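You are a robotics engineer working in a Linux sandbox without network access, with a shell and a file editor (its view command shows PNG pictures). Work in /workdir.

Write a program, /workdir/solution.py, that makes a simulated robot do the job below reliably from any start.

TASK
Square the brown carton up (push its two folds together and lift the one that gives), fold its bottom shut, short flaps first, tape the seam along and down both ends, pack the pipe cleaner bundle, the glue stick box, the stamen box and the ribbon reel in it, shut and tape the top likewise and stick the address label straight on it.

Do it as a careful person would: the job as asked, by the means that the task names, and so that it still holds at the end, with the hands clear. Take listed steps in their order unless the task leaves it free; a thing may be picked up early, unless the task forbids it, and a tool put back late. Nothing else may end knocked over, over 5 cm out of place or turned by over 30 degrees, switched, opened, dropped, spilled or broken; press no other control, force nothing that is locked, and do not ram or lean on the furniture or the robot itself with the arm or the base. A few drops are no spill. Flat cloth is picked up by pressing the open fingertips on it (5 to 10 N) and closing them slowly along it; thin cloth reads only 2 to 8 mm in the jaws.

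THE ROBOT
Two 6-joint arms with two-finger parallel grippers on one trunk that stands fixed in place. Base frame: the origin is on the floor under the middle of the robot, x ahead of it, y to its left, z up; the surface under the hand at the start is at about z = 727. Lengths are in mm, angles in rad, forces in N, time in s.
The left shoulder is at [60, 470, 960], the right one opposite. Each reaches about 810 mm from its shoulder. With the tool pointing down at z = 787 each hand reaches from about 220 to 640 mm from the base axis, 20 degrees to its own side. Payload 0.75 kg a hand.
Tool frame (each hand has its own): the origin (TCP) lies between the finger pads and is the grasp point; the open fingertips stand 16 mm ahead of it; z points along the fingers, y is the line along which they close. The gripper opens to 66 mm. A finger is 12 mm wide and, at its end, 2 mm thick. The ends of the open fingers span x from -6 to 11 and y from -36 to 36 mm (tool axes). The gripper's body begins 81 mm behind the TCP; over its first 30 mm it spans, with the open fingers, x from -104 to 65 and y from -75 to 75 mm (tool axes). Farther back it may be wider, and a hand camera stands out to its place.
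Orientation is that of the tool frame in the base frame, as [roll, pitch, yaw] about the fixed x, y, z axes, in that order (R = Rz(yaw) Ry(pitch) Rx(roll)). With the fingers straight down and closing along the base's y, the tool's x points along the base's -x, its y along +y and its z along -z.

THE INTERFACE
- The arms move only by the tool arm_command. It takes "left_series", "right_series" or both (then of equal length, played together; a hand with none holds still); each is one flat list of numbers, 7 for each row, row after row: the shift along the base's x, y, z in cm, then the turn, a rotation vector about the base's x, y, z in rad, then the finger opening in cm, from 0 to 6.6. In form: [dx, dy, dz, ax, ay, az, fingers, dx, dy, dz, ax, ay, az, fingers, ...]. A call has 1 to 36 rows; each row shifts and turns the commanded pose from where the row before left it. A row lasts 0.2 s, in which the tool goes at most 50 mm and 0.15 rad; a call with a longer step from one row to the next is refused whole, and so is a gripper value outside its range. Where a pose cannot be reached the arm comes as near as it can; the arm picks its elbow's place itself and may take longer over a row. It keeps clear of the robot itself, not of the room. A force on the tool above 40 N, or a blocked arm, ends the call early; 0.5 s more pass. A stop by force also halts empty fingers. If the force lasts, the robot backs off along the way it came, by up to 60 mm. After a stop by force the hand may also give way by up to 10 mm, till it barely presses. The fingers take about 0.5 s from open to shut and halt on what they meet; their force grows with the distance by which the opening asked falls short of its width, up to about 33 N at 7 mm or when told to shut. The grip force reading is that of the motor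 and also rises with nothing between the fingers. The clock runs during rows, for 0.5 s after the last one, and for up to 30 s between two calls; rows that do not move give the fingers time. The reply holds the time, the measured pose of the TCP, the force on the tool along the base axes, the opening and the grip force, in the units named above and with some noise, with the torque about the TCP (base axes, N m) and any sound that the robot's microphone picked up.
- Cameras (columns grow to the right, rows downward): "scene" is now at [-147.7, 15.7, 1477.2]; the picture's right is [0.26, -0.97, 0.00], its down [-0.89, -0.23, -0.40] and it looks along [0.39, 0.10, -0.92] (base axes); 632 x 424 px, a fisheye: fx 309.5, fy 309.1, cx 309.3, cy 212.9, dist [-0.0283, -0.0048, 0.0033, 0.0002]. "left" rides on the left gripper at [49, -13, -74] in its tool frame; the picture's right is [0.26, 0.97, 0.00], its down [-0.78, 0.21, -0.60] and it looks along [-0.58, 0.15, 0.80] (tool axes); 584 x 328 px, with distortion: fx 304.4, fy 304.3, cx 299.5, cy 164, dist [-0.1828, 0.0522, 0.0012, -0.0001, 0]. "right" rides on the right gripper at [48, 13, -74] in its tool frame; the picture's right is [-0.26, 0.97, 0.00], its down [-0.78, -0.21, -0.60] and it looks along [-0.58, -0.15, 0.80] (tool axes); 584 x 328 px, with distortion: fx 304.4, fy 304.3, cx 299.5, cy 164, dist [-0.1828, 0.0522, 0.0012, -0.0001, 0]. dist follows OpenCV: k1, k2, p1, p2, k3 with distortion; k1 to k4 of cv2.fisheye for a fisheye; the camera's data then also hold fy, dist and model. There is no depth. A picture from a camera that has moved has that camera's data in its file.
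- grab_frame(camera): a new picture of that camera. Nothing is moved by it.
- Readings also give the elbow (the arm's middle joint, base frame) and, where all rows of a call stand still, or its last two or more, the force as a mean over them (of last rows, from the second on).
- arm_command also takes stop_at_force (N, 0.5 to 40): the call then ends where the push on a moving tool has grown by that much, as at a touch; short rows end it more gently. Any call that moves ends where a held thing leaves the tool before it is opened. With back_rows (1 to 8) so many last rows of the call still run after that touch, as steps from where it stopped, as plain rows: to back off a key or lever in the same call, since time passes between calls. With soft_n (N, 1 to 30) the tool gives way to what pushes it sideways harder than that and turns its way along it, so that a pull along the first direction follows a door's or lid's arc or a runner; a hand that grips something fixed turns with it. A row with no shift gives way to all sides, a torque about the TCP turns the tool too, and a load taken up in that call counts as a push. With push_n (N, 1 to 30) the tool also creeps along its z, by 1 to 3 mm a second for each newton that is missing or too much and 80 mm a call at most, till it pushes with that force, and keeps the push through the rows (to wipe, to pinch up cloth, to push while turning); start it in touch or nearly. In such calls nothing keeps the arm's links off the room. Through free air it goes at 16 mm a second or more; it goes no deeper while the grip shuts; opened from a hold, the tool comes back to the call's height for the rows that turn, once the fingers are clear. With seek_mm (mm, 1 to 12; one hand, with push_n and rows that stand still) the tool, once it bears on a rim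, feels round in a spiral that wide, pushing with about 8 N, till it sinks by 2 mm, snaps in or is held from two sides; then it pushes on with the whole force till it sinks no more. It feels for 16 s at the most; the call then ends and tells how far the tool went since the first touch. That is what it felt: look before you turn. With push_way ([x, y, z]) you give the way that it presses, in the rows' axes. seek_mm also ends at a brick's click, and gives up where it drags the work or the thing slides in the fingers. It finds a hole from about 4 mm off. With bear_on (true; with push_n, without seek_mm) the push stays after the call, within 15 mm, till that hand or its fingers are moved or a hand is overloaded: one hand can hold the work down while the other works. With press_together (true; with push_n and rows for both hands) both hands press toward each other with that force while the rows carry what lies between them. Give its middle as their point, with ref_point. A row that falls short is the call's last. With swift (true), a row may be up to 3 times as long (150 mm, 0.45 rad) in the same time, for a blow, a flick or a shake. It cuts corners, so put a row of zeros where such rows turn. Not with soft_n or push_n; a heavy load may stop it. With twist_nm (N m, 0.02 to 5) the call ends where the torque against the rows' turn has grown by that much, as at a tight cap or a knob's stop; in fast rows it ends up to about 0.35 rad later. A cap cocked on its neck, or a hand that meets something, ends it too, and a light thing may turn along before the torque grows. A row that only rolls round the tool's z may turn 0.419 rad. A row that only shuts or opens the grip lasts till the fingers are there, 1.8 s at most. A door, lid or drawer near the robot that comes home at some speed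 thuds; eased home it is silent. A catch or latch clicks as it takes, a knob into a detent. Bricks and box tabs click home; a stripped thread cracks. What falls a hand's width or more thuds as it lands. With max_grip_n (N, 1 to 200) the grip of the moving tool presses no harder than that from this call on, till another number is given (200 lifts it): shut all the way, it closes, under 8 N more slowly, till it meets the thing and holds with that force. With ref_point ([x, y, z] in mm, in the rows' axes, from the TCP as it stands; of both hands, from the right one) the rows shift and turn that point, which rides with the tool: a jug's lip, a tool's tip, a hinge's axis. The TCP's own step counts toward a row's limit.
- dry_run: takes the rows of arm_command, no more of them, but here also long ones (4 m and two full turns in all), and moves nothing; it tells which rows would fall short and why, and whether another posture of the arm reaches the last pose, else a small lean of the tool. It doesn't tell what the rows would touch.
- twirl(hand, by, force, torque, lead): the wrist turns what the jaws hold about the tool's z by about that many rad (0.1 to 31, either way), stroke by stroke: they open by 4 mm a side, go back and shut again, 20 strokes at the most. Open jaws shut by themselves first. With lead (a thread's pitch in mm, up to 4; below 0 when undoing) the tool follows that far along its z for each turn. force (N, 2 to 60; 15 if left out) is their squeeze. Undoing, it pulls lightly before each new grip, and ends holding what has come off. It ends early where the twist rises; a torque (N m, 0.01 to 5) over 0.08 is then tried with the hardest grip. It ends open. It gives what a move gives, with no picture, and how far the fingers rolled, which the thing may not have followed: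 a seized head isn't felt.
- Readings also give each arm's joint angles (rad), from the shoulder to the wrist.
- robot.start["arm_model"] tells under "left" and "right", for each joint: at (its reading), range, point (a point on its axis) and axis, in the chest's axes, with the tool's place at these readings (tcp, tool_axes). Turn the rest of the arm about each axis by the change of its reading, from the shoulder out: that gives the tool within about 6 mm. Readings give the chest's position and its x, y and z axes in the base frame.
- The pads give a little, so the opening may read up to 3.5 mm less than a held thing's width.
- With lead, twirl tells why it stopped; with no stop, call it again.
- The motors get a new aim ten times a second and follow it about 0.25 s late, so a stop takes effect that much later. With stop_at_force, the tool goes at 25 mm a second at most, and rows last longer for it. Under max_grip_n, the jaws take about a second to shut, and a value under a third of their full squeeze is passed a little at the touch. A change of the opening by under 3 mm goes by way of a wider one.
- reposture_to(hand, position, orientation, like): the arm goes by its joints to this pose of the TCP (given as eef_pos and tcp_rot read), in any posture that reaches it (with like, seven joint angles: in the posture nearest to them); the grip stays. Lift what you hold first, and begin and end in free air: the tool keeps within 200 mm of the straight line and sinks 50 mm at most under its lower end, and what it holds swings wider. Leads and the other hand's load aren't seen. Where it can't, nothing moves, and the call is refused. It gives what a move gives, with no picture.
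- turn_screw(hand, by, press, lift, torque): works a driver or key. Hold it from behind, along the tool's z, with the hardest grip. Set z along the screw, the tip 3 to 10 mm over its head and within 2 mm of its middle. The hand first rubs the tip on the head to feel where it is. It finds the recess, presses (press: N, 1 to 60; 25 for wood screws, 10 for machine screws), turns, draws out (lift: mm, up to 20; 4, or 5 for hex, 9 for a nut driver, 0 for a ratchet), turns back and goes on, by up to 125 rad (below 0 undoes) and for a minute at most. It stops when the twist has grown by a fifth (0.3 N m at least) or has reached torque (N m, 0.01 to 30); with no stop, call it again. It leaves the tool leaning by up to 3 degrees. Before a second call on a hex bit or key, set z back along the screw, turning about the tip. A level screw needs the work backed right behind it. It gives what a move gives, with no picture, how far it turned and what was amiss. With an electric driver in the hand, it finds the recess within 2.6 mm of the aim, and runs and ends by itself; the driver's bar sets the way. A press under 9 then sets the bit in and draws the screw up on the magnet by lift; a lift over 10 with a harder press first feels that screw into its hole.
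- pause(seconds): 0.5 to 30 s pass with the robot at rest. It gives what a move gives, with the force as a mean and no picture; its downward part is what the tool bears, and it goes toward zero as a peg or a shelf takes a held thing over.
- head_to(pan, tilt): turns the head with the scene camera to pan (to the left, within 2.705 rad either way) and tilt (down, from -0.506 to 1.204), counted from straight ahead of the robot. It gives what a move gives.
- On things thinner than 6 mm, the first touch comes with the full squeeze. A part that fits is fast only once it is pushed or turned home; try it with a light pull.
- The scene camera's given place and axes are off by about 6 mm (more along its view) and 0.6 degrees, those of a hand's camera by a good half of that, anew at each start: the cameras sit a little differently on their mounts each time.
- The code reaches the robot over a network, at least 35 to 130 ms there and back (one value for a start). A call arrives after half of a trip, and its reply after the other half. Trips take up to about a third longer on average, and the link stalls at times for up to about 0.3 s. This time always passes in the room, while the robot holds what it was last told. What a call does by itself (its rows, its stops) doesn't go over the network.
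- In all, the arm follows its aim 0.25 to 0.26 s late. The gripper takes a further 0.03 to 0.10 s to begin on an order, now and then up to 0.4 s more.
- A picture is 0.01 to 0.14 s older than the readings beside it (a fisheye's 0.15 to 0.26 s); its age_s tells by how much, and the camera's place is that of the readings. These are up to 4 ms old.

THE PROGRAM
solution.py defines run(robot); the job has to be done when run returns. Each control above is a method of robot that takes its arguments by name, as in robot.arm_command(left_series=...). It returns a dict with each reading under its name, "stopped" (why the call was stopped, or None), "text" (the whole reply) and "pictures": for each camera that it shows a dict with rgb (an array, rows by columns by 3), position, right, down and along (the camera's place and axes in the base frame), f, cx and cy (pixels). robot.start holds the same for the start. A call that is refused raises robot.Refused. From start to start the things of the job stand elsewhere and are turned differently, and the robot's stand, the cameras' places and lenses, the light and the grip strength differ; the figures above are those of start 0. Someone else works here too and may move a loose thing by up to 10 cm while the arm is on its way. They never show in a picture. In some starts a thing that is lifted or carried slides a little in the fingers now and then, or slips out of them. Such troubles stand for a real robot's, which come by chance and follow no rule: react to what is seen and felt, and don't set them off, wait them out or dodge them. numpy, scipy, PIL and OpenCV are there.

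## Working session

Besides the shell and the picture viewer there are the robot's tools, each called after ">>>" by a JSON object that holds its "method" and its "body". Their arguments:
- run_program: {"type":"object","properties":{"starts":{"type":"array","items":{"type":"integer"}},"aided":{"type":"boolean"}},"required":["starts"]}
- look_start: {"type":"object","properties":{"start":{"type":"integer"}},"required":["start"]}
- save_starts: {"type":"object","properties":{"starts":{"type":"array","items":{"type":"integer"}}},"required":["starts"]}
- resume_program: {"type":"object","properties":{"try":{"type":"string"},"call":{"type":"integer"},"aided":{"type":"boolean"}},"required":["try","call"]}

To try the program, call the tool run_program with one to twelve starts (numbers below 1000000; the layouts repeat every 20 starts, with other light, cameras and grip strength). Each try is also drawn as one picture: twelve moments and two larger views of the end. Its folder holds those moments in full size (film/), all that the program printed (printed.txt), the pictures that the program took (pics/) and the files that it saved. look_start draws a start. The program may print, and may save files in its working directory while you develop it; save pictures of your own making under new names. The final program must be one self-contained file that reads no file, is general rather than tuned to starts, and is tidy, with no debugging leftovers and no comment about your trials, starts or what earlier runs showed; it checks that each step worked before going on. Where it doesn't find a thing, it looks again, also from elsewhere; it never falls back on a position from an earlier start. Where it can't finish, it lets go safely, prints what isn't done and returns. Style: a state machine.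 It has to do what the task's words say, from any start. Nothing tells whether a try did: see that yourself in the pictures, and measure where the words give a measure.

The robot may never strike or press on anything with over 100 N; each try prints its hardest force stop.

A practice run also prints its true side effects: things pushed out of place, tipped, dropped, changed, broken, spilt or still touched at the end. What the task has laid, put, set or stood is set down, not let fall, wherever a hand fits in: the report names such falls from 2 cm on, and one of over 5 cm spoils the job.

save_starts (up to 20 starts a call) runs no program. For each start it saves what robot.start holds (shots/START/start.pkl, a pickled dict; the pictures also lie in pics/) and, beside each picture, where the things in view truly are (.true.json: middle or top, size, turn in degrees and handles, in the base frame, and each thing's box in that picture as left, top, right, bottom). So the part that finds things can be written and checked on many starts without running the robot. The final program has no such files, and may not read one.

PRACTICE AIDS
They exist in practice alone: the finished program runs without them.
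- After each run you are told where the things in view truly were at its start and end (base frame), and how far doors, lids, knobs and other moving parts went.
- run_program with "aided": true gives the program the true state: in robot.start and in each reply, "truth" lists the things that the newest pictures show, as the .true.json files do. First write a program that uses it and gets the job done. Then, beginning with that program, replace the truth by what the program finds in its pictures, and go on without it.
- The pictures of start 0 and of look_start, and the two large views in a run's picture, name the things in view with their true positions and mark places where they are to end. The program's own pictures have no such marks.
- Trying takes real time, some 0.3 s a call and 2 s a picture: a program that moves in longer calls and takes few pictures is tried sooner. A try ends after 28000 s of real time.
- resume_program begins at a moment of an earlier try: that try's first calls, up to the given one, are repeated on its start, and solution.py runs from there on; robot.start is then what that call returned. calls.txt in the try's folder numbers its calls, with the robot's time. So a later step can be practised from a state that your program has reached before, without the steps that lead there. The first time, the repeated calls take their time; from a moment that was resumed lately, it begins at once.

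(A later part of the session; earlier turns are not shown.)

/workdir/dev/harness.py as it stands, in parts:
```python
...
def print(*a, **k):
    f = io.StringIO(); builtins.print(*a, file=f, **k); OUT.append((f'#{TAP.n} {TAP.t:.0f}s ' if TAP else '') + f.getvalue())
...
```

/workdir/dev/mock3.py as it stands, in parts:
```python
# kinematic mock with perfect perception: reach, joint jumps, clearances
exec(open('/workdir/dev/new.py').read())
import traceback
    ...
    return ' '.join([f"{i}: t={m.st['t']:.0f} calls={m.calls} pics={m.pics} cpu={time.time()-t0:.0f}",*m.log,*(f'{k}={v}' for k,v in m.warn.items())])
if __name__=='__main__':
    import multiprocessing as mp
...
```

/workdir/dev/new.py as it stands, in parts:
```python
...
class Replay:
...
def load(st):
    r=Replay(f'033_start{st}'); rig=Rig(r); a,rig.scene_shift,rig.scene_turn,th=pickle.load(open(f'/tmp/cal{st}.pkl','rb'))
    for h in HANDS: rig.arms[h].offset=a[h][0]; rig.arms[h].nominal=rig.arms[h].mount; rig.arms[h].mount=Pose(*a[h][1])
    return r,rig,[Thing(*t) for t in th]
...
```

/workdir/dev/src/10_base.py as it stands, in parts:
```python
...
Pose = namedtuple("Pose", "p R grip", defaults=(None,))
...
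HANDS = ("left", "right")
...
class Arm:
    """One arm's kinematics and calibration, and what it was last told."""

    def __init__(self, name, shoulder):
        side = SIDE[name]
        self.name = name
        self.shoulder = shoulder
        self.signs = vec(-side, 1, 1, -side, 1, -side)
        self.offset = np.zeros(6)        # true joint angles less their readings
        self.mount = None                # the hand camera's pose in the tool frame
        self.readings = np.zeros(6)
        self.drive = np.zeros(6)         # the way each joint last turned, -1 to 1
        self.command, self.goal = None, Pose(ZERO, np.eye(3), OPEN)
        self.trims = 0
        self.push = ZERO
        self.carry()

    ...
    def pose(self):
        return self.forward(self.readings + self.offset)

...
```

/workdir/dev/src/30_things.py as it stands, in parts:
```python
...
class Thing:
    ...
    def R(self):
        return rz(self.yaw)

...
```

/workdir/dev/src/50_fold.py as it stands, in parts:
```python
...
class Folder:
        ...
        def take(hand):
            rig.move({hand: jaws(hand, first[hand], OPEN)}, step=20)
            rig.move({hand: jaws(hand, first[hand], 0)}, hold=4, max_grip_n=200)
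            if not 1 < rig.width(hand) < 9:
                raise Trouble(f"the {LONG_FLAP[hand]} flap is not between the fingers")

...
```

```bash
cd /workdir/dev; cat src/50_fold.py src/80_job.py
```

```text
# ---------------------------------------------------- squaring and folding

CREASE = vec(0, -30, 0)                      # the flat carton's crease on the mat, from its middle
FOLD_RADIUS = {"left": 210, "right": 150}    # from that crease to each fold
FOLD_ANGLE = {"left": 0, "right": 2}         # how far each fold is raised as it lies
DRAG_POINT, DRAG_PIVOT = 135, 330


def chisel(place, hand, angle=None, out=0.0, up=0.0):
    """The pose that sets a shut hand's edge on its fold, raised by an angle about the crease."""
    angle, radius = FOLD_ANGLE[hand] if angle is None else angle, FOLD_RADIUS[hand]
    local = CREASE + (0, SIDE[hand] * (radius * cos(angle) + out), radius * sin(angle) + up)
    axes = (aim(np.clip(-80, place[2] - 100, place[2] - 75), 56 - angle / 2.3, -90) if hand == "left"
            else aim(place[2] + 90, 64, 90))
    return reach(at_height(place, MAT + CARD) + rz(place[2]) @ local, axes, 0,
                 (0, 2 * np.sign(axes[2, 1]), 16))


def dragged(place, side, shift):
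    """Where the flat carton ends when a point near one of its folds is dragged."""
    along = rz(place[2])[:, 1] * side
    point = at_height(place, 0) + along * DRAG_POINT
    for _ in range(6):
        along = unit(along * DRAG_PIVOT + shift / 6)
    return at_height(point + shift - along * DRAG_POINT, heading_of(along * side) - 90)


def squaring_room(start, end):
    """The room for dragging the flat carton, and for the left hand at its fold."""
    room = [Block(end + rz(end[2]) @ (-4, 200, 0), (20, 24), 900)]
    if norm(end - start):
        room += [Block(on_way, (126, 180), 900) for on_way in ((start + end) / 2, end)]
    return room


def both(pose_of, *steps):
    """For each hand, the poses that a function gives for the steps."""
    return {hand: [pose_of(hand, *np.atleast_1d(step)) for step in steps] for hand in HANDS}


def inward(yaw, force):
    return {hand: -SIDE[hand] * force * rz(yaw)[:, 1] for hand in HANDS}


RELAXED = inward(0, 0)


class Folder:
    """Two-handed moves on the carton."""

    def __init__(self, bench):
        self.bench, self.rig = bench, bench.rig

    def hindrance(self, place, margin=0):
        """By how many mm in all the flat carton at a place is short of reach or room."""
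        outline = at_height(place, MAT) + np.insert(FLAT_CARTON, 2, 0, axis=1) @ rz(place[2]).T
        blocks = self.bench.blocks("flat carton", *ITEMS)
        beyond = max(self.rig.arms["left"].stretch(chisel(place, "left", angle)) - most
                     for angle, most in ((0, 572), (55, 588)))
        return sum(max(0, lack) for lack in (
            margin + beyond, margin + 192 - outline[:, 0].min(),
            margin - gap(Thing("flat carton", place).footprint(), blocks),
            *(3 - gap(hand_points(chisel(place, hand, out=12 + margin)), blocks) for hand in HANDS)))

    def plan_drag(self, place):
        """The side and the shift of a short drag that helps most and meets few items."""
        items = [self.bench.things[name].footprint() for name in ITEMS]

        def cost(drag):
            end = dragged(place, *drag)
            met = sum(gap(item, squaring_room(place, end)) < 8 for item in items)
            return 20 * self.hindrance(end, 8) + norm(drag[1]) + abs(end[2] - 5) + 120 * met

        shifts = lattice(range(-140, 141, 20), range(-60, 141, 20), (0,))
        return min(itertools.product((1, -1), shifts[np.linalg.norm(shifts, axis=1) > 15]), key=cost)

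    def drag(self, place, side, shift):
        point = at_height(place, MAT + 2 * CARD) + rz(place[2])[:, 1] * side * DRAG_POINT
        arm, blocks = self.rig.arms["right"], self.bench.blocks("flat carton")
        pose = max((reach(point, aim(heading, 85), 0) for heading in (40, 0, 90)),
                   key=lambda pose: min(20, *(gap(arm.points(shifted(pose, k * shift)), blocks) for k in (0, 1))))
        self.bench.fly({"right": shifted(pose, Z * 30)})
        self.rig.move({"right": pose}, step=8, push={"right": -4 * Z})
        self.rig.move({"right": pose}, rows=2, push={"right": 3 * unit(shift) - 4 * Z})
        self.rig.move({"right": shifted(pose, shift * 1.1)}, step=8)
        self.rig.move({"right": shifted(pose, shift * 1.1)}, rows=2, push=RELAXED)
        self.rig.back_off("right", 50)

    def square(self, place, nudge):
        """Push the folds together, lift the right one, and bend the creases past square."""
        rig, yaw = self.rig, place[2]
        self.bench.fly({hand: chisel(place, hand, out=12, up=30) for hand in HANDS}, "flat carton")
        beside = {hand: chisel(place, hand, out=12) for hand in HANDS}
        bias = rig.touch_down(beside, {hand: self.bench.floor_at(pose.p + 16 * pose.R[:, 2])
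                                       for hand, pose in beside.items()})

        def folds(hand, left, right, out=0):
            return chisel(place, hand, left if hand == "left" else right, out, bias[hand] + nudge[hand])

        rig.settle(both(folds, (0, 2, 9)))
        rig.move(both(folds, (0, 2)), step=4)
        rig.move(both(folds, (0, 2)), rows=5, push=inward(yaw, 8))
        rig.move(both(folds, (0, 8)), step=2)
        rig.move(both(folds, (0, 20), (0, 30), (0, 40)), step=10, push=inward(yaw, 2))
        slack = (rig.miss("left") - rig.miss("right")) @ rz(yaw)[:, 1]
        self.note = (bias, slack)
        if slack > 14:
            rig.move(both(folds, (0, 20), (0, 4), (0, 4, 15)), step=10, push=RELAXED)
            raise Trouble("the carton stayed flat")
        rig.move(both(folds, (0, 50), (0, 60), (0, 72), (15, 72), (30, 74), (42, 84), (55, 92)), step=10)
        rig.move(both(folds, (42, 84), (30, 74), (18, 72)), step=10, push=RELAXED)
        rig.move(both(folds, (10, 80), (1, 89)), step=8)
        rig.move({"left": [folds("left", 1, 0, 20), folds("left", 12, 0, 45)],
                  "right": folds("right", 0, 89, 50)}, step=10)
        return Tube(place + rz(yaw) @ (CREASE + Y * 105))

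    def stand_by(self):
        """Both hands high beside the carton, where they don't hide it."""
        middle = self.bench.carton.middle
        self.bench.fly({hand: Pose(vec(350, middle[1] + 250 * SIDE[hand], 1000),
                                   aim(-80 * SIDE[hand], 45), OPEN) for hand in HANDS})

    def carry(self, goal, rolls, lift, force):
        """Clamp the carton by its end walls between the open hands, lift it, roll it
        from the first roll to the second and set it down as the goal."""
        rig, carton = self.rig, self.bench.carton
        first, last = carton.place[2], goal.place[2]

        def clamp(hand, share, up=0, out=-1):
            roll = rolls[0] + share * (rolls[1] - rolls[0])
            yaw = first + min(1, 3 * share) * (last - first) if np.ptp(rolls) else first + share * (last - first)
            frame, pitch = rz(yaw) @ ry(roll), np.interp(yaw, (5, 20), (44, 66)) * cos(roll)
            wall = frame[:, 1] * SIDE[hand] * (HALF_LENGTH + 2 + 6 * abs(sin(pitch)) + out)
            return reach(carton.middle + share * (goal.middle - carton.middle) + wall + Z * up,
                         frame @ aim(-90 * SIDE[hand], pitch), OPEN)

        self.bench.fly({hand: clamp(hand, 0, 10, 35) for hand in HANDS})
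        rig.move(both(clamp, (0, 0, 15), 0), step=8)
        rig.move(both(clamp, 0), rows=4, push=inward(first, force))
        rig.move(both(clamp, (0, lift)), step=12)
        rig.move(both(clamp, *((share, lift) for share in np.linspace(0, 1, 13)[1:])), step=15,
                 push=inward(last, force))
        rig.move(both(clamp, (1, min(lift, 12))), step=15)
        rig.move(both(clamp, (1, -1)), step=4)
        self.bench.carton = goal
        rig.move(both(clamp, (1, -1)), rows=4, push=RELAXED)
        rig.move(both(clamp, (1, 0, 12), (1, 15, 45)), step=12)

    def fold_short_flaps(self):
        """Bend both short flaps well into the carton, as they spring back."""
        carton = self.bench.carton

        def finger(hand, angle, radius=50, off=3):
            pitch = np.interp(angle, (0, 90, 135), (15, 50, 64))
            return reach(carton.on_flap(hand, angle, radius, off),
                         carton.R @ aim(-90 * SIDE[hand], pitch, -90 * SIDE[hand]), 0)

        self.bench.fly({hand: finger(hand, 0, 50, 35) for hand in HANDS})
        for angles in ((0, 20, 40), (60, 75, 90, 105, 120, 135, 142)):
            push = {hand: force - 2 * Z * sin(angles[-1])
                    for hand, force in inward(carton.place[2], 2 * cos(angles[-1])).items()}
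            self.rig.move(both(finger, *angles), step=8, push=push)
        self.rig.move(both(finger, *range(120, 0, -20), (0, 80, 30)), step=15, push=RELAXED)
        carton.flaps.update(left=70, right=70)

    def on_long_flap(self, hand, angle, radius=55, off=4, y=0, pitch=42):
        """A shut hand's tip on its long flap: the near one for the left hand."""
        carton, side = self.bench.carton, SIDE[hand]
        return reach(carton.on_flap(LONG_FLAP[hand], angle, radius, off, y * side),
                     carton.R @ aim(10 - 90 * side, pitch, -90 * side), 0)

    def fold_long_flaps(self):
        """Hold the short flaps down and roll each long flap over them by its end."""
        rig, carton = self.rig, self.bench.carton
        first = {hand: np.clip(carton.flaps[LONG_FLAP[hand]], -30, 0) for hand in HANDS}

        def jaws(hand, angle, grip, y=70):
            side = SIDE[hand]
            return reach(carton.on_flap(LONG_FLAP[hand], angle, 60, 0, y * side),
                         carton.R @ ry(side * angle) @ aim(-90 * side, 12, 90 - 90 * side), grip)

        def span(y, z):
            axes = carton.R @ aim(90, 67, -90)
            return reach(carton.at(6, y, z), axes, OPEN, (0, 35 * np.sign(axes[2, 1]), 16))

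        def roll(hand, *angles, **options):
            rig.move({hand: [jaws(hand, angle, 0) for angle in angles]}, step=9, **options)

        def take(hand):
            rig.move({hand: jaws(hand, first[hand], OPEN)}, step=20)
            rig.move({hand: jaws(hand, first[hand], 0)}, hold=4, max_grip_n=200)
            if not 1 < rig.width(hand) < 9:
                raise Trouble(f"the {LONG_FLAP[hand]} flap is not between the fingers")

        self.bench.fly({"left": jaws("left", first["left"], OPEN, 140), "right": span(0, 135)})
        take("left")
        rig.move({"right": span(50, 115)}, trim=True)
        rig.move({"right": [span(50, 32), span(44, -6)]}, step=12, push={"right": -2 * Z})
        roll("left", 0, 20, 40, push={"left": -Z})
        rig.move({"right": [span(44, 45), span(30, 100), span(-60, 140)]}, step=25, push=RELAXED)
        roll("left", 60, 78)
        roll("left", 60, 38, push=RELAXED)
        self.bench.fly({"right": jaws("right", first["right"], OPEN, 145)})
        take("right")
        roll("right", 0, 20, 40, 60, 78, push={"right": -Z})
        roll("right", 60, 38, push=RELAXED)
        rig.move(both(jaws, (38, 20)), hold=2)
        rig.move(both(jaws, (38, 20, 140)))
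        carton.flaps.update(near=38, far=38, left=85, right=85)

    def crease_long_flaps(self):
        """Press both long flaps flat."""
        self.bench.fly({hand: self.on_long_flap(hand, 10, 95, y=40) for hand in HANDS})
        self.rig.move(both(self.on_long_flap, (15, 60)), step=20)
        self.rig.move(both(self.on_long_flap, 30, 45, 60, 75, 90), step=8,
                      push=dict.fromkeys(HANDS, -5 * Z))
        self.rig.move(both(self.on_long_flap, 75, 60, 45, 30, (15, 95)), step=12, push=RELAXED)
        self.bench.carton.flaps.update(near=44, far=44)

    def spread_long_flaps(self):
        """Bend both long flaps outward, to let a hand in between them."""
        def inside(hand, angle, radius=55):
            return self.on_long_flap(hand, angle, radius, -4, 45 * SIDE[hand], 60)

        out = self.bench.carton.R[:, 0]
        self.bench.fly({hand: inside(hand, 12, 105) for hand in HANDS})
        self.rig.move(both(inside, (15, 60)), step=15)
        for angles in ((0, -20, -40), (-60, -80, -100)):
            self.rig.move(both(inside, *angles), step=8, push={
                hand: 4 * (Z * sin(angles[-1]) - SIDE[hand] * out * cos(angles[-1])) for hand in HANDS})
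        self.rig.move(both(inside, -80, -60, -40, (-15, 105)), step=12, push=RELAXED)
        self.bench.carton.flaps.update(near=-48, far=-48)


# ------------------------------------------------------------------ the job

FOLDING_YAW, TAPING_YAW = 3, 44
# Poses (x, y, z, heading, pitch, roll) that show the table to the hands' cameras in many postures.
CALIBRATION_VIEWS = {
    "left": [(280, 100, 880, -105, 35, 0), (400, 100, 880, -60, 75, 90), (280, -20, 1000, -30, 35, 180),
             (280, 100, 940, -60, 90, 0), (460, 40, 940, -105, 15, -135), (460, 100, 940, -90, 15, 135),
             (280, 40, 1000, -105, 55, -135), (340, -20, 880, -30, 35, 0)],
    "right": [(460, -360, 880, 105, 75, -45), (340, -300, 880, 90, 90, 45), (280, -300, 1000, 60, 55, 90),
              (400, -420, 940, 90, 15, 135), (460, -420, 880, 30, 35, 180), (460, -300, 940, 90, 15, -135),
              (340, -420, 1000, 60, 35, 180), (460, -300, 880, 30, 90, 90)]}
MOST_FAILURES, MOST_STEPS = 5, 120


class Job:
    """The state machine. Each state is a method that gives the name of the next one."""

    def __init__(self, robot):
        self.rig = Rig(robot)
        self.bench = Bench(self.rig)
        self.handler, self.folder = Handler(self.bench), Folder(self.bench)
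        self.state = "survey"
        self.failures = Counter()
        self.loose = list(ITEMS)

    def run(self):
        for _ in range(MOST_STEPS):
            state = self.state
            try:
                self.state = getattr(self, state)()
            except (Trouble, self.rig.robot.Refused) as trouble:
                print(f"{state}: {trouble}")
                self.failures[state] += 1
                self.let_go()
            if self.state is None or self.failures[state] >= MOST_FAILURES:
                break

    def let_go(self):
        for hand in HANDS:
            try:
                self.rig.release(hand, 12)
                self.rig.back_off(hand, 50)
            except Trouble as trouble:
                print(trouble)

    def work_place(self, yaw):
        return vec(360, np.clip(self.bench.things["mat"].place[1] + 30, -200, -155), yaw)

    def survey(self):
        """Look at the table from many postures, to learn where the hands truly are."""
        rig, bench = self.rig, self.bench
        bench.turn_head(*HEAD_POSES[0])
        scene = bench.look_for("mat", "flat carton")
        for name in ("label", *ITEMS):
            bench.spot(name, [scene])
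        shots = [Shot("scene", scene, None)]
        for views in zip(*CALIBRATION_VIEWS.values()):
            rig.travel({hand: Pose(vec(*view[:3]), aim(*view[3:]), OPEN)
                        for hand, view in zip(HANDS, views)}, hold=1)
            shots += [Shot(hand, rig.picture(hand), rig.arms[hand].readings) for hand in HANDS]
        if min(calibrate(rig, shots, list(bench.things.values())).values()) < 120:
            raise Trouble("the cameras do not agree on the table")
        bench.look_for("tape gun", "label")
        return "make_room"

    def clear(self, camera, zones=()):
        """Move one item that is in the zones, or that no hand could pick up beside the
        open carton. False if none was moved."""
        opened = Carton(self.work_place(FOLDING_YAW), False, {"near": -50, "far": -50})
        work = [Block(self.work_place(yaw), (HALF_WIDTH + 8, HALF_LENGTH + 8), 900)
                for yaw in np.linspace(FOLDING_YAW, TAPING_YAW, 3)]

        def handy(item):
            return gap(item.footprint(), work) > 8 and any(self.handler.grasps(item, opened.blocks()))

        return any(self.handler.shift(item.name, camera, zones, handy)
                   for item in map(self.bench.things.get, self.loose)
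                   if gap(item.footprint(), zones) < 8 or not handy(item))

    def make_room(self):
        """Drag the flat carton to where both hands reach its folds."""
        camera = self.bench.look_for("flat carton", *ITEMS)
        place = self.bench.things["flat carton"].place
        drag = self.folder.plan_drag(place) if self.folder.hindrance(place) else None
        if self.clear(camera, squaring_room(place, dragged(place, *drag) if drag else place)):
            return "make_room"
        if drag:
            self.folder.drag(place, *drag)
            return "make_room"
        return "square"

    def square(self):
        bench = self.bench
        self.state = "make_room"
        nudge = ((0, 0), (1, -1), (0, 1.5), (1.5, 0), (0, -2))[self.failures["square"]]
        bench.carton = self.folder.square(bench.things["flat carton"].place, dict(zip(HANDS, nudge)))
        self.folder.stand_by()
        try:
            bench.see_carton()
        except Trouble:
            bench.carton = None
            raise
        del bench.things["flat carton"]
        return "stand_up"

    def stand_up(self):
        """Stand the squared carton up at the work place, its bottom on top."""
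        if self.clear(self.bench.look_for(*ITEMS)):
            return "stand_up"
        self.folder.stand_by()
        self.bench.see_carton()
        self.folder.carry(Carton(self.work_place(FOLDING_YAW), True), (-8, 82), 75, 4)
        return "fold_short_flaps"

    def fold_short_flaps(self):
        self.folder.stand_by()
        self.bench.see_carton()
        self.folder.fold_short_flaps()
        return "fold_long_flaps"

    def fold_long_flaps(self):
        self.folder.stand_by()
        self.bench.see_carton(swing=16)
        self.folder.fold_long_flaps()
        self.folder.crease_long_flaps()
        return "turn_for_taping"

    def turn_for_taping(self):
        self.folder.stand_by()
        self.bench.see_carton(swing=16)
        self.folder.carry(Carton(self.work_place(TAPING_YAW), self.bench.carton.stilts, self.bench.carton.flaps), (0, 0), 8, 5)
        self.folder.stand_by()
        self.bench.see_carton()
        return None


def run(robot):
    Job(robot).run()
```

```bash
cd /workdir/dev; cat ok_square.py; cat x_job.py; cat bld; cat harness.py
```

```text
def main(b):
    b.head(-0.2,0.9)
    t=tr(b.last,'brown carton'); yaw=t['yaw']+90; M=rz(yaw); o=np.array(t['centre'])+M@Y*105; o[2]=0; V=M@Y
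    P=lambda y,z,x=0:o+M@A(x,y,z)
    RL=aim(-75+yaw,52,-90); RR=aim(90+yaw,62,90)
    TL=(0,2*np.sign(RL[2,1]),16); TR=(0,2*np.sign(RR[2,1]),16); zl,zr=730.5,735.7
    b.jmove(left=at(P(8,775),RL,TL,0),right=at(P(-368,775),RR,TR,0),quiet=True)
    b.move(left=at(P(8,745),RL,TL,0),right=at(P(-368,750),RR,TR,0),free=True,quiet=True)
    b.move(left=[at(P(y,zl),RL,TL,0) for y in(8,0)],right=[at(P(y,zr),RR,TR,0) for y in(-368,-360)],step=5,quiet=True)
    b.move(left=(None,None,0),right=(None,None,0),push={'left':-8*V,'right':8*V},rows=5,quiet=True)
    b.move(right=at(P(-359,zr+16),RR,TR,0),step=2,quiet=True); b.carton()
    if ang(b)<6: return
    def arc(th,r,o=0):
        a=math.radians(th); return at(P(-210-r*math.cos(a)-o*math.sin(a),730.5+r*math.sin(a)-o*math.cos(a)),RR,TR,0)
    b.move(left=(None,None,0),right=[arc(t,150) for t in(20,30,40)],step=10,push={'left':-2*V,'right':2*V},quiet=True)
    b.move(left=(None,None,0),right=[arc(t,150) for t in(50,60,72)],step=10); b.carton()
    def larc(ph,out=0):
        a=math.radians(ph); return at(P(-210+210*math.cos(a)+out,730.5+210*math.sin(a)),aim(-75+yaw,52-ph/2.5,-90),TL,0)
    for ph in(15,30,45,60,75):
        b.move(left=larc(ph),step=10); print(ph+72,end=''); b.carton()
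    b.pic('scene');b.pic('right');b.pic('left')
    for ph,F in((60,1.5),(45,1),(30,.5),(18,0)):
        b.move(left=larc(ph),right=arc(72,150),step=10,quiet=True,push={'left':-F*V,'right':F*V}); print(ph+72,end=''); b.carton()
    b.move(left=larc(1),right=arc(89,150),step=8,quiet=True); b.carton()
    b.move(left=larc(1,20),right=arc(70,160),step=8,quiet=True); b.carton()
    b.move(left=[at(P(30,770),RL,TL,0),at(P(100,870),RL,TL,66)],quiet=True); b.carton()
    if ang(b)<60 and 'MOCK' not in globals(): return
    t=tr(b.last,'brown carton'); yaw=t['yaw']+90; M=rz(yaw); o=np.array(t['centre'])+M@Y*105; o[2]=0; V=M@Y
    def both(c,phi,gap,yw):
        M=rz(yw); Q=M@ry(phi)
        return dict(left=at(c+Q@A(-15,106+gap,33),Q@aim(-90,0,-90),TIP,66),right=at(c+Q@A(-15,-106-gap,33),Q@aim(90,0,90),TIP,66))
    def seq(L): return {h:[d[h] for d in L] for h in HANDS}
    c=P(-105,804)
    b.jmove(**both(c+Z*20,0,70,yaw),quiet=True); b.move(**both(c,0,30,yaw),free=True); b.carton()
    b.move(**both(c,0,2,yaw),step=6); b.carton()
    b.move(**both(c,0,0,yaw),push={'left':-4*V,'right':4*V},rows=4); b.carton(); b.pic('scene')
    W=A(385,-110,853.5)
    b.move(**both(c+Z*90,0,0,yaw),step=20); b.carton()
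    b.move(**seq([both((c+Z*90)*(1-k)+k*(W+Z*40),90*k,0,yaw*(1-k)) for k in np.linspace(0,1,16)[1:]]),step=20); b.carton()
    b.move(**both(W,90,0,0),step=6); b.carton()
    b.move(**both(W,90,0,0),push={'left':0*V,'right':0*V},rows=4,quiet=True)
    b.move(**both(W,90,60,0),step=10,quiet=True); b.carton()
    b.pic('scene');b.pic('right');b.pic('left')
    for t in b.last['truth']:
        if 'carton' in t['name']: print({k:v for k,v in t.items() if k in('name','centre','pivot','axis','now','yaw','tilt','top')})
def carton_line(T):
    o=[]
    for n,t in T.items():
        if n.startswith('brown carton') and 'now' in t and t['n']>=TAP.n-1 and ('flap' in n and abs(t['now'])>1.5 or 'right wall' in n): o.append(''.join(w[0] for w in n.split()[2:])+f"={t['now']:.0f}")
    return ' '.join(sorted(o))
def fresh(): return {n:t for n,t in TAP.T.items() if t['n']>=TAP.n-1}
def watch(cls,name,after=None,before=None):
    f=getattr(cls,name)
    def g(self,*a,**k):
        if before: before(self,*a,**k)
        r=None
        try: r=f(self,*a,**k); return r
        finally:
            if after:
                try: after(self,r,*a,**k)
                except Exception as e: 
                    if TAP.T: print('watch',name,repr(e))
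    setattr(cls,name,g)
def snap(job):
    rig=job.rig; keep=rig.robot,rig.reply; rig.robot=rig.reply=None
    def plain(v):
        if isinstance(v,(Job,Rig,Arm,Bench,Thing,Carton)): return ('obj',type(v).__name__,{k:plain(x) for k,x in v.__dict__.items() if not(k in('rig','bench') and not isinstance(v,Job)) and not hasattr(x,'bench')})
        if isinstance(v,tuple) and hasattr(v,'_fields'): return ('nt',type(v).__name__,[plain(x) for x in v])
        if type(v) is dict: return {k:plain(x) for k,x in v.items()}
        if type(v) is list: return [plain(x) for x in v]
        return v
    d=plain(job); d[2]['_sub']={k:{a:plain(b) for a,b in x.__dict__.items() if a not in('rig','bench')} for k,x in job.__dict__.items() if hasattr(x,'bench')}
    rig.robot,rig.reply=keep; TAP.marks.append((TAP.n,job.state,pickle.dumps(d)))
def restore(tap,blob):
    def live(v):
        if isinstance(v,tuple) and v[:1]==('obj',): o=object.__new__(globals()[v[1]]); o.__dict__.update({k:live(x) for k,x in v[2].items()}); return o
        if isinstance(v,tuple) and v[:1]==('nt',): return globals()[v[1]](*map(live,v[2]))
        if type(v) is dict: return {k:live(x) for k,x in v.items()}
        if type(v) is list: return [live(x) for x in v]
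        return v
    old=live(pickle.loads(blob)); old.rig.robot=tap; old.rig.take(tap.start if 'left_eef_pos' in tap.start else tap.pause(seconds=.5))
    keep=Rig; globals()['Rig']=lambda r:old.rig; job=Job(tap); globals()['Rig']=keep
    job.bench.__dict__.update(old.__dict__.pop('bench').__dict__)
    for t in job.bench.things.values(): t.shape=SHAPES[t.name]
    for k,d in old.__dict__.pop('_sub').items(): getattr(job,k).__dict__.update(d)
    job.__dict__.update(old.__dict__); return job
class Halt(BaseException): pass
def main(tap):
    states=[n for n,f in Job.__dict__.items() if callable(f) and f.__code__.co_argcount==1 and n not in('run','let_go','report') and n[0]!='_']
    def enter(job,*a):
        snap(job)
        if job.state==globals().get('STOP'): raise Halt
    for n in states: watch(Job,n,lambda job,r,n=n:print('==',n,'->',r,carton_line(TAP.T)),enter)
    def spotted(b,r,name,cams,search=None):
        e=perr(TAP.T,b.things[name]) if r and TAP.T else ZERO
        if not r or search or abs(e).max()>(7 if TAP.n>45 else 25): print('  spot',name,r,len(cams),*([e,round(b.things[name].score,2)] if r else []))
    watch(Bench,'spot',spotted)
    def fitted(c,r,*a,**k):
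        T=fresh(); tp=true_box(T)
        if isinstance(c,Tube) and T: t=T['brown carton']; tp=vec(*t['centre'][:2],t['yaw']+90)
        print('  fit',c.place,'err',c.place-tp,round(c.score,2),[int(a) for a in c.flaps.values()])
    watch(Carton,'fit',fitted)
    watch(Folder,'drag',lambda f,r,place,side,shift:print('  drag',place,side,shift[:2],'plan',dragged(place,side,shift),'got',true_place(TAP.T,'flat carton') if TAP.T else ''))
    watch(Rig,'touch_down',lambda rig,r,*a:print('  touch',{h:round(float(v),1) for h,v in (r or {}).items()}))
    watch(Handler,'pick',lambda h,r,name,g:print('  pick',name,g.hand,g.pose.p,h.rig.width(g.hand)))
    watch(Handler,'put',lambda h,r,hand,pose:print('  put',pose.p))
    if 'extra' in globals(): extra()
    job=restore(tap,zlib.decompress(base64.b64decode(BLOB))) if 'BLOB' in globals() else Job(tap)
    try: job.run()
    except Halt: pass
#!/usr/bin/env python3
# bld [stop=STATE] [from=RUN:STATE[:k]] [extra files]
import sys,glob,pickle,zlib,base64
D='/workdir/dev/'; s=''.join(open(f).read() for f in sorted(glob.glob(D+'src/*.py')))
if 'final' not in sys.argv:
    s+=''.join(open(D+f).read() for f in ['harness.py','truth.py','x_job.py']+[a for a in sys.argv[1:] if a.endswith('.py')])
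for a in sys.argv[1:]:
    if a.startswith('stop='): s+=f'\nSTOP={a[5:]!r}\n'
    if a.startswith('from='):
        run,state,*k=a[5:].split(':'); d=sorted(glob.glob(f'/workdir/runs/{run}'))[0]
        n,_,blob=[m for m in pickle.load(open(d+'/marks.pkl','rb')) if m[1]==state][int(k[0]) if k else 0]
        s+=f'\nN0={n}\nBLOB={base64.b64encode(zlib.compress(blob))!r}\n'; print('resume',d.split('/')[-1],n)
open('/workdir/solution.py','w').write(s)


# ---- dev harness
import pickle, builtins, io, time, base64, zlib, traceback
np.set_printoptions(precision=1, suppress=True, linewidth=200)
OUT = []
TAP = None
def print(*a, **k):
    f = io.StringIO(); builtins.print(*a, file=f, **k); OUT.append((f'#{TAP.n} {TAP.t:.0f}s ' if TAP else '') + f.getvalue())
class Tap:
    def __init__(s, robot, n=0):
        s.r = robot; s.start = robot.start; s.Refused = robot.Refused; s.n = n; s.log = []; s.T = {}; s.t = 0; s.marks = []
        s.note('start', {}, robot.start)
    def note(s, name, kw, r):
        s.t = r.get('t', s.t)
        for t in r.get('truth', []): s.T[t['name']] = dict(t, n=s.n)
        e = {k: v for k, v in r.items() if k != 'pictures'}
        e.update(n=s.n, call=name, kw=kw, pics={c: {k: v for k, v in P.items() if k != 'rgb'} for c, P in (r.get('pictures') or {}).items()})
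        s.log.append(e)
        extra = [l for l in r.get('text', '').split('\n') if l.startswith('heard')]
        if name == 'arm_command' and (extra or r['stopped']): print('  TEXT', extra, r['stopped'] or '')
    def __getattr__(s, name):
        def call(**kw):
            r = getattr(s.r, name)(**kw); s.n += 1; s.note(name, kw, r); return r
        return call
def run(robot):
    global TAP
    TAP = Tap(robot, globals().get('N0', 0))
    try: main(TAP)
    except Exception: print(traceback.format_exc()[-1500:])
    finally:
        pickle.dump(TAP.log, open('log.pkl', 'wb')); pickle.dump(TAP.marks, open('marks.pkl', 'wb')); open('out.txt', 'w').write(''.join(OUT))
```

```bash
cd /workdir/dev; cat truth.py new.py | head -80; for s in 1 0 6; do echo "-- $s"; ./pr 034_start$s 150 | grep -v KeyErr | grep -E "touch|square|fit|find" | head -8; done; for s in 4 7; do echo "-- $s"; ./pr 034_start$s 150 | grep -E "touch|square:" | head -12; done
```

```text
ITEMN=('pipe cleaner bundle','glue stick box','stamen box','ribbon reel')
def true_place(T,name):
    if name=='flat carton':
        t=T['brown carton inside']; yaw=t['yaw']+90; return vec(*(t['top']+rz(yaw)@[45,-75,0])[:2],yaw)
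    if name=='label': t=T['address label']; return vec(*t['centre'][:2],t['yaw']+90)
    if name=='tape gun': t=T['blue tape gun']; return vec(*(t['centre']+rz(t['yaw'])@[141,-50,0])[:2],t['yaw'])
    if name=='mat': t=T['hamper tray']; return vec(t['centre'][0]+37,t['centre'][1]-620,0)
    t=T[name]; return vec(*t['centre'][:2],t['yaw'])
def perr(T,th):
    d=th.place-true_place(T,th.name); d[2]=wrap(d[2],th.shape.period) if th.shape.period else 0; return d
def true_box(T):
    "centre and yaw of the squared carton from any flap's hinge"
    for n,t in T.items():
        if n.endswith('flap') and abs(t['axis'][2])<.1:
            short=n.split()[2] in('left','right'); up=t['pivot'][2]>815; out=np.cross(t['axis'],Z)*(-1 if up else 1)
            return vec(*(t['pivot']-unit(out)*(107 if short else 76.7))[:2],wrap(heading_of(out)+90*short,180))
    return np.full(3,np.nan)
import glob,pickle,sys,os,json,time
for _f in sorted(glob.glob('/workdir/dev/src/*.py')): exec(compile(open(_f).read(),_f,'exec'))
np.set_printoptions(precision=1,suppress=True,linewidth=200)
def shot(i):
    s=pickle.load(open(f'/workdir/shots/{i}/start.pkl','rb')); T={}
    for c in ['scene','left','right']:
        for t in json.load(open(f'/workdir/shots/{i}/pics/000_{c}.true.json'))['things']: T[t['name']]=t
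    return s,T
class Still:
    def __init__(s,i): s.start=shot(i)[0]
    def grab_frame(s,camera): return s.start
def grid(ims,cols,f='/tmp/a.png'):
    ims=[np.clip(i,0,255).astype(np.uint8) for i in ims]; ims=[np.dstack([i]*3) if i.ndim==2 else i for i in ims]
    H=max(i.shape[0] for i in ims);W=max(i.shape[1] for i in ims)
    ims=[np.pad(i,((0,H-i.shape[0]),(0,W-i.shape[1]),(0,0))) for i in ims]
    while len(ims)%cols: ims.append(ims[0]*0)
    cv2.imwrite(f,np.vstack([np.hstack(ims[j:j+cols]) for j in range(0,len(ims),cols)])[...,::-1])
class Replay:
    "a recorded try; at(n) makes the rig stand as at call n"
    def __init__(s,run):
        s.dir=sorted(glob.glob(f'/workdir/runs/{run}'))[0]; s.log=pickle.load(open(s.dir+'/log.pkl','rb')); s.by={e['n']:e for e in s.log}
        s.frames=[(e['n'],e['kw']['camera']) for e in s.log if e['call']=='grab_frame']
        fs=sorted(glob.glob(s.dir+'/pics/*.png'),key=lambda f:int(os.path.basename(f).split('_')[0])); s.file=dict(zip(s.frames[::-1],fs[::-1]))
        s.file.update({(0,c):f'{s.dir}/pics/000_{c}.png' for c in('scene','left','right')}); s.start=s.full(s.log[0]) if s.log[0]['n']==0 else s.log[0]
        s.T={t['name']:t for e in s.log for t in e.get('truth',[])}
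    def full(s,e): return dict(e,pictures={c:dict(P,rgb=cv2.imread(s.file[e['n'],c])[...,::-1]) for c,P in e['pics'].items()})
    def grab_frame(s,camera): return s.full(s.by[s.n])
    def at(s,rig,n):
        s.n=n; rig.take([e for e in s.log if e['n']<=n and 'left_eef_pos' in e][-1])
    def pic(s,rig,n):
        s.at(rig,n); return rig.picture(s.by[n]['kw']['camera'])
    def truth(s,n): return {t['name']:t for e in s.log if e['n']<=n for t in e.get('truth',[])}
COL=dict(brown=(150,110,70),orange=(255,140,0),slate=(60,80,120),blue=(0,90,255),pale=(150,220,255),lilac=(170,90,255),pink=(255,130,190),red=(255,0,0),white=(255,255,255),dark=(40,40,40),green=(0,150,0))
def classes(cam): return np.array([COL[e[0]] for e in PALETTE])[cam.classes]*(.5+.5*cam.clear[...,None])
def draw(cam,things,w=3,sc=1):
    im=cv2.resize(cam.rgb,None,fx=sc,fy=sc,interpolation=cv2.INTER_CUBIC)
    def dots(U,col):
        for u in (U+.5)*sc-.5:
            if abs(u).max()<5000: cv2.circle(im,tuple(int(x*8) for x in u),8,col,-1,cv2.LINE_AA,3)
    for th in things:
        for part in th.shape.parts: dots(cam.project(th.rim(part,cam.p,count=int(30+th.radius/2.5))[0]),(255,0,0))
        dots(th.edges(cam,w)[:,3:5],(0,255,0))
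    return im
def load(st):
    r=Replay(f'033_start{st}'); rig=Rig(r); a,rig.scene_shift,rig.scene_turn,th=pickle.load(open(f'/tmp/cal{st}.pkl','rb'))
    for h in HANDS: rig.arms[h].offset=a[h][0]; rig.arms[h].nominal=rig.arms[h].mount; rig.arms[h].mount=Pose(*a[h][1])
    return r,rig,[Thing(*t) for t in th]
ST=(0,1,2,4,5,7,8,9,13,14)
def topview(cam,th,x0,x1,y0,y1,z,res,gridmm=0):
    xs=np.arange(x1,x0,-res); ys=np.arange(y1,y0,-res)
    G=np.stack([*np.meshgrid(xs,ys,indexing='ij'),np.full((len(xs),len(ys)),z)],-1); im=sample(cam.rgb,cam.project(th.p+G@rz(th.yaw).T))
    if gridmm: im[(abs(wrap(G[...,0],gridmm))<res*.51)&(abs(wrap(G[...,1],gridmm))<res*1.51)|(abs(wrap(G[...,0],gridmm))<res*1.51)&(abs(wrap(G[...,1],gridmm))<res*.51)]=(0,255,0)
    return im
def drawbox(cam,b,sc=2,half=85):
    u=cam.project(b.middle).astype(int)-half; im=cv2.resize(cam.rgb[u[1]:u[1]+2*half,u[0]:u[0]+2*half],None,fx=sc,fy=sc,interpolation=cv2.INTER_CUBIC)
    for p in (cam.project(b.top+b.lines(cam.p)[0]@b.R.T)-u+.5)*sc-.5: cv2.circle(im,tuple(int(x*8) for x in p),5,(0,255,0),-1,cv2.LINE_AA,3)
    return im
exec(open('/workdir/dev/truth.py').read())
-- 1
#66 132s == make_room -> square 
#72 144s   touch {'left': 2.0, 'right': -0.9}
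#84 173s   fit [ 413.6 -216.6   -5.2] err [ -5.4 -27.6  -1.2] 0.3 []
#84 173s == square -> stand_up 
#88 186s   fit [ 412.6 -217.1   -5.7] err [ -6.4 -28.1  -1.7] 0.29 []
#99 209s   fit [ 349.  -175.5   -6. ] err [161.5  47.9 -10. ] 0.06 [0, 0, 0, 0]
#99 209s   fit [ 477.  -134.    24.8] err [289.5  89.4  20.7] 0.15 [0, 0, 0, 0]
#105 229s   fit [ 347.5 -180.5   -5.5] err [160.   42.9  -9.5] 0.07 [0, 0, 0, 0]
-- 0
#84 198s == make_room -> square rw=2
#90 211s   touch {'left': -0.4, 'right': -1.0}
#105 242s   fit [ 360.9 -186.5  -10.7] err [ -4.1 -20.5   0.3] 0.36 []
#105 242s == square -> stand_up rw=81
#112 265s   fit [ 359.9 -188.5  -12. ] err [ -5.1 -22.5  -1. ] 0.36 []
#123 288s   fit [ 391.5 -163.5   -3.2] err [-55.2  58.   -4.4] 0.14 [0, 0, 0, 0]
#123 288s   fit [ 433.  -168.    -3.5] err [-13.7  53.5  -4.6] 0.17 [0, 0, 0, 0]
#129 307s   fit [ 393.5 -163.5   -3.2] err [-53.2  58.   -4.4] 0.14 [0, 0, 0, 0]
-- 6
#52 100s == make_room -> square 
#59 114s   touch {'left': 0.7, 'right': -0.9}
#74 145s   fit [ 391.6 -225.4   -4.8] err [-11.4 -22.4  -1.8] 0.29 []
#74 145s == square -> stand_up 
#78 158s   fit [ 393.1 -224.4   -3.8] err [ -9.9 -21.4  -0.8] 0.29 []
#89 180s   fit [ 340.5 -185.     0. ] err [146.1  39.1  -2.3] 0.04 [0, 0, 0, 0]
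#89 180s   fit [ 474.  -106.     3.8] err [279.6 118.1   1.5] 0.18 [0, 0, 0, 0]
#95 198s   fit [ 348.5 -176.5   -5.5] err [154.1  47.6  -7.8] 0.03 [0, 0, 0, 0]
-- 4
#45 80s   touch {'left': -0.4, 'right': -2.1}
#54 94s square: the carton stayed flat
#66 115s   touch {'left': -0.3, 'right': -1.0}
#75 129s square: the carton stayed flat
#87 150s   touch {'left': 0.4, 'right': -1.1}
#96 163s square: the carton stayed flat
#108 184s   touch {'left': -0.2, 'right': -1.0}
#117 198s square: the carton stayed flat
#135 231s   touch {'left': 2.0, 'right': -0.9}
#144 245s square: the carton stayed flat
-- 7
#58 114s   touch {'left': 0.0, 'right': -0.6}
#67 128s square: the carton stayed flat
#94 184s   touch {'left': 4.1, 'right': -0.0}
#109 216s square: the carton does not look as it should
#121 251s   touch {'left': -0.6, 'right': -0.8}
#130 265s square: the carton stayed flat
#142 286s   touch {'left': -0.2, 'right': -0.4}
#150 300s square: the carton stayed flat
#162 322s   touch {'left': -0.4, 'right': -0.3}
#171 336s square: the carton stayed flat
```

```bash
cd /workdir/dev; cat > tr.py <<'E'
import sys
exec(open('/workdir/dev/new.py').read())
def calrig(r):
    marks=pickle.load(open(r.dir+'/marks.pkl','rb')); d=pickle.loads(marks[-1][2])[2]['rig'][2]
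    rig=object.__new__(Rig); rig.robot=r; rig.heard=[]; rig.arms={}
    rig.scene_shift,rig.scene_turn=d['scene_shift'],d['scene_turn']
    for h in HANDS:
        a=d['arms'][h][2]; A=Arm(h,a['shoulder']); A.offset=a['offset']; A.mount=Pose(*a['mount'][2][:2]); rig.arms[h]=A
    return rig
if __name__=='__main__':
    r=Replay(sys.argv[1]); rig=calrig(r)
    for e in r.log:
        if int(sys.argv[2])<=e['n']<=int(sys.argv[3]) and 'left_eef_pos' in e and e['call']!='grab_frame':
            rig.take(e); T={t['name']:t for t in e.get('truth',[])}
            s=f"{e['n']:3d} {e['t']:4.0f}"
            for h in HANDS:
                P=rig.arms[h].pose(); s+=f" {h[0].upper()}{(P.p+16*P.R[:,2]).round(1)} F{np.round(e[h+'_contact_force']).astype(int)} w{e[h+'_grip_width']:.0f}".replace('  ',' ').replace('[ ','[')
            for n,t in T.items():
                if n=='brown carton': s+=f" C{np.round(t['centre']).astype(int)} y{t['yaw']+90:.0f} t{t.get('tilt',0):.0f}"
                if n.startswith('brown carton') and 'now' in t and ('flap' in n and abs(t['now'])>2 or 'right wall' in n): s+=' '+''.join(w[0] for w in n.split()[2:])+f"={t['now']:.0f}"
            print(s)
E
python3 tr.py 034_start16 31 50; echo; python3 tr.py 034_start4 40 53
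```

```text
 31   58 L[437.9 13.1 765.2] F[-3 3 3] w0 R[440.2 -374.7 764.2] F[-3 0 1] w0
 32   59 L[438.  11.9 759.4] F[-3 3 2] w0 R[442.1 -374.7 764.7] F[-4 -1 2] w0
 33   60 L[438.2 11.9 737.6] F[-4 4 2] w0 R[441.2 -374.  737.1] F[-4 0 3] w0
 34   62 L[438.5 11.7 729.5] F[-2 4 2] w0 R[443.7 -372.5 732.1] F[-8 0 14] w0
 35   63 L[438.7 11.4 728.1] F[-5 7 7] w0 R[444.1 -372.7 732. ] F[-7 1 14] w0
 36   64 L[438.6 12.4 731.1] F[4 -4 -5] w0 R[443.3 -372.4 737.8] F[4 1 -4] w0
 37   65 L[439.8 10.5 729.5] F[-3 3 2] w0 R[443.1 -371.6 737.8] F[2 -1 -3] w0
 38   65 L[440.4 10. 730.2] F[-2 2 3] w0 R[442.4 -371.7 738.8] F[2 0 -3] w0
 39   66 L[440.4 10. 730.2] F[-3 3 2] w0 R[442.5 -371.  739.5] F[3 0 -3] w0
 40   67 L[440.4 10. 730.2] F[-1 1 2] w0 R[441.2 -370.3 739.8] F[0 0 -3] w0
 41   68 L[439.2  2.9 728.7] F[-4 5 2] w0 R[442.9 -362.6 739.7] F[4 1 -2] w0
 42   70 L[406.1 -26.1 730.7] F[-1 3 1] w0 R[431.5 -332.8 741.8] F[1 0 -2] w0
 43   72 L[406.3 -26.4 731. ] F[-2 3 1] w0 R[430.3 -331.6 756.3] F[4 0 -2] w0
 44   74 L[430.4 -10. 732. ] F[0 -1 1] w0 R[436.3 -320.7 829.9] F[0 0 -2] w0
 45   82 L[429.9 -96. 902.2] F[-4 5 2] w0 R[434.6 -201.6 884.1] F[-4 -2 1] w0
 46   85 L[440.  -8.5 794.6] F[1 0 2] w0 R[440. -259.2 877.1] F[4 3 -1] w0
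 47   87 L[439.5  2. 733.8] F[-4 3 3] w0 R[439.4 -216.7 883.4] F[-4 -3 1] w0
 48   90 L[437.1 41.6 769.5] F[5 -3 -4] w0 R[439.8 -266.5 884.4] F[5 2 -1] w0
 49   92 L[438.1 41.8 861. ] F[1 -1 -4] w0 R[439.8 -266.5 884.4] F[3 1 -2] w0
 50   95 L[351.9 133.8 987.8] F[4 -2 0] w66 R[351.5 -344.9 990.1] F[4 1 1] w66

 40   74 L[391.3 -2.4 762.1] F[-2 2 3] w0 R[544.6 -354.3 765.5] F[0 0 1] w0
 41   76 L[390.6 -0.4 737.7] F[-2 2 2] w0 R[544.4 -355.2 734.6] F[-4 0 2] w0
 42   77 L[392.4  0.2 727.9] F[-3 4 2] w0 R[545.7 -355.  725.4] F[-5 0 2] w0
 43   78 L[392.5 -0.1 727.7] F[-5 6 8] w0 R[546. -355.1 724.2] F[-7 -1 4] w0
 44   79 L[393.  -0.7 728.4] F[-5 5 7] w0 R[546.4 -354.8 723.8] F[-12 -2 11] w0
 45   80 L[393.  0.7 730.7] F[3 -3 -4] w0 R[546.3 -354.7 727.3] F[6 0 -4] w0
 46   81 L[393.8 -0.9 728.6] F[-2 3 1] w0 R[543. -353.3 730.3] F[8 0 -3] w0
 47   82 L[394.1 -2. 729.6] F[-1 0 2] w0 R[543. -353.3 730.3] F[4 1 -2] w0
 48   82 L[394.1 -2.3 729.8] F[-1 2 2] w0 R[543.7 -352.3 732.3] F[8 0 -4] w0
 49   83 L[394.5 -2.3 729.9] F[-2 2 2] w0 R[543.7 -352.3 732.3] F[6 1 -3] w0
 50   84 L[399.7 -8.1 729.1] F[-2 4 1] w0 R[541. -344.9 731.8] F[8 0 -3] w0
 51   86 L[401.6 -9.9 729. ] F[-4 12 3] w0 R[537.5 -344.9 732.9] F[9 -14 -1] w0
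 52   88 L[401.  -9.4 728.5] F[-4 11 2] w0 R[536.1 -343.8 748.5] F[9 -11 -2] w0
 53   91 L[401.6 -9.3 728.9] F[-3 6 3] w0 R[533. -328.6 825.4] F[9 -7 0] w0
```

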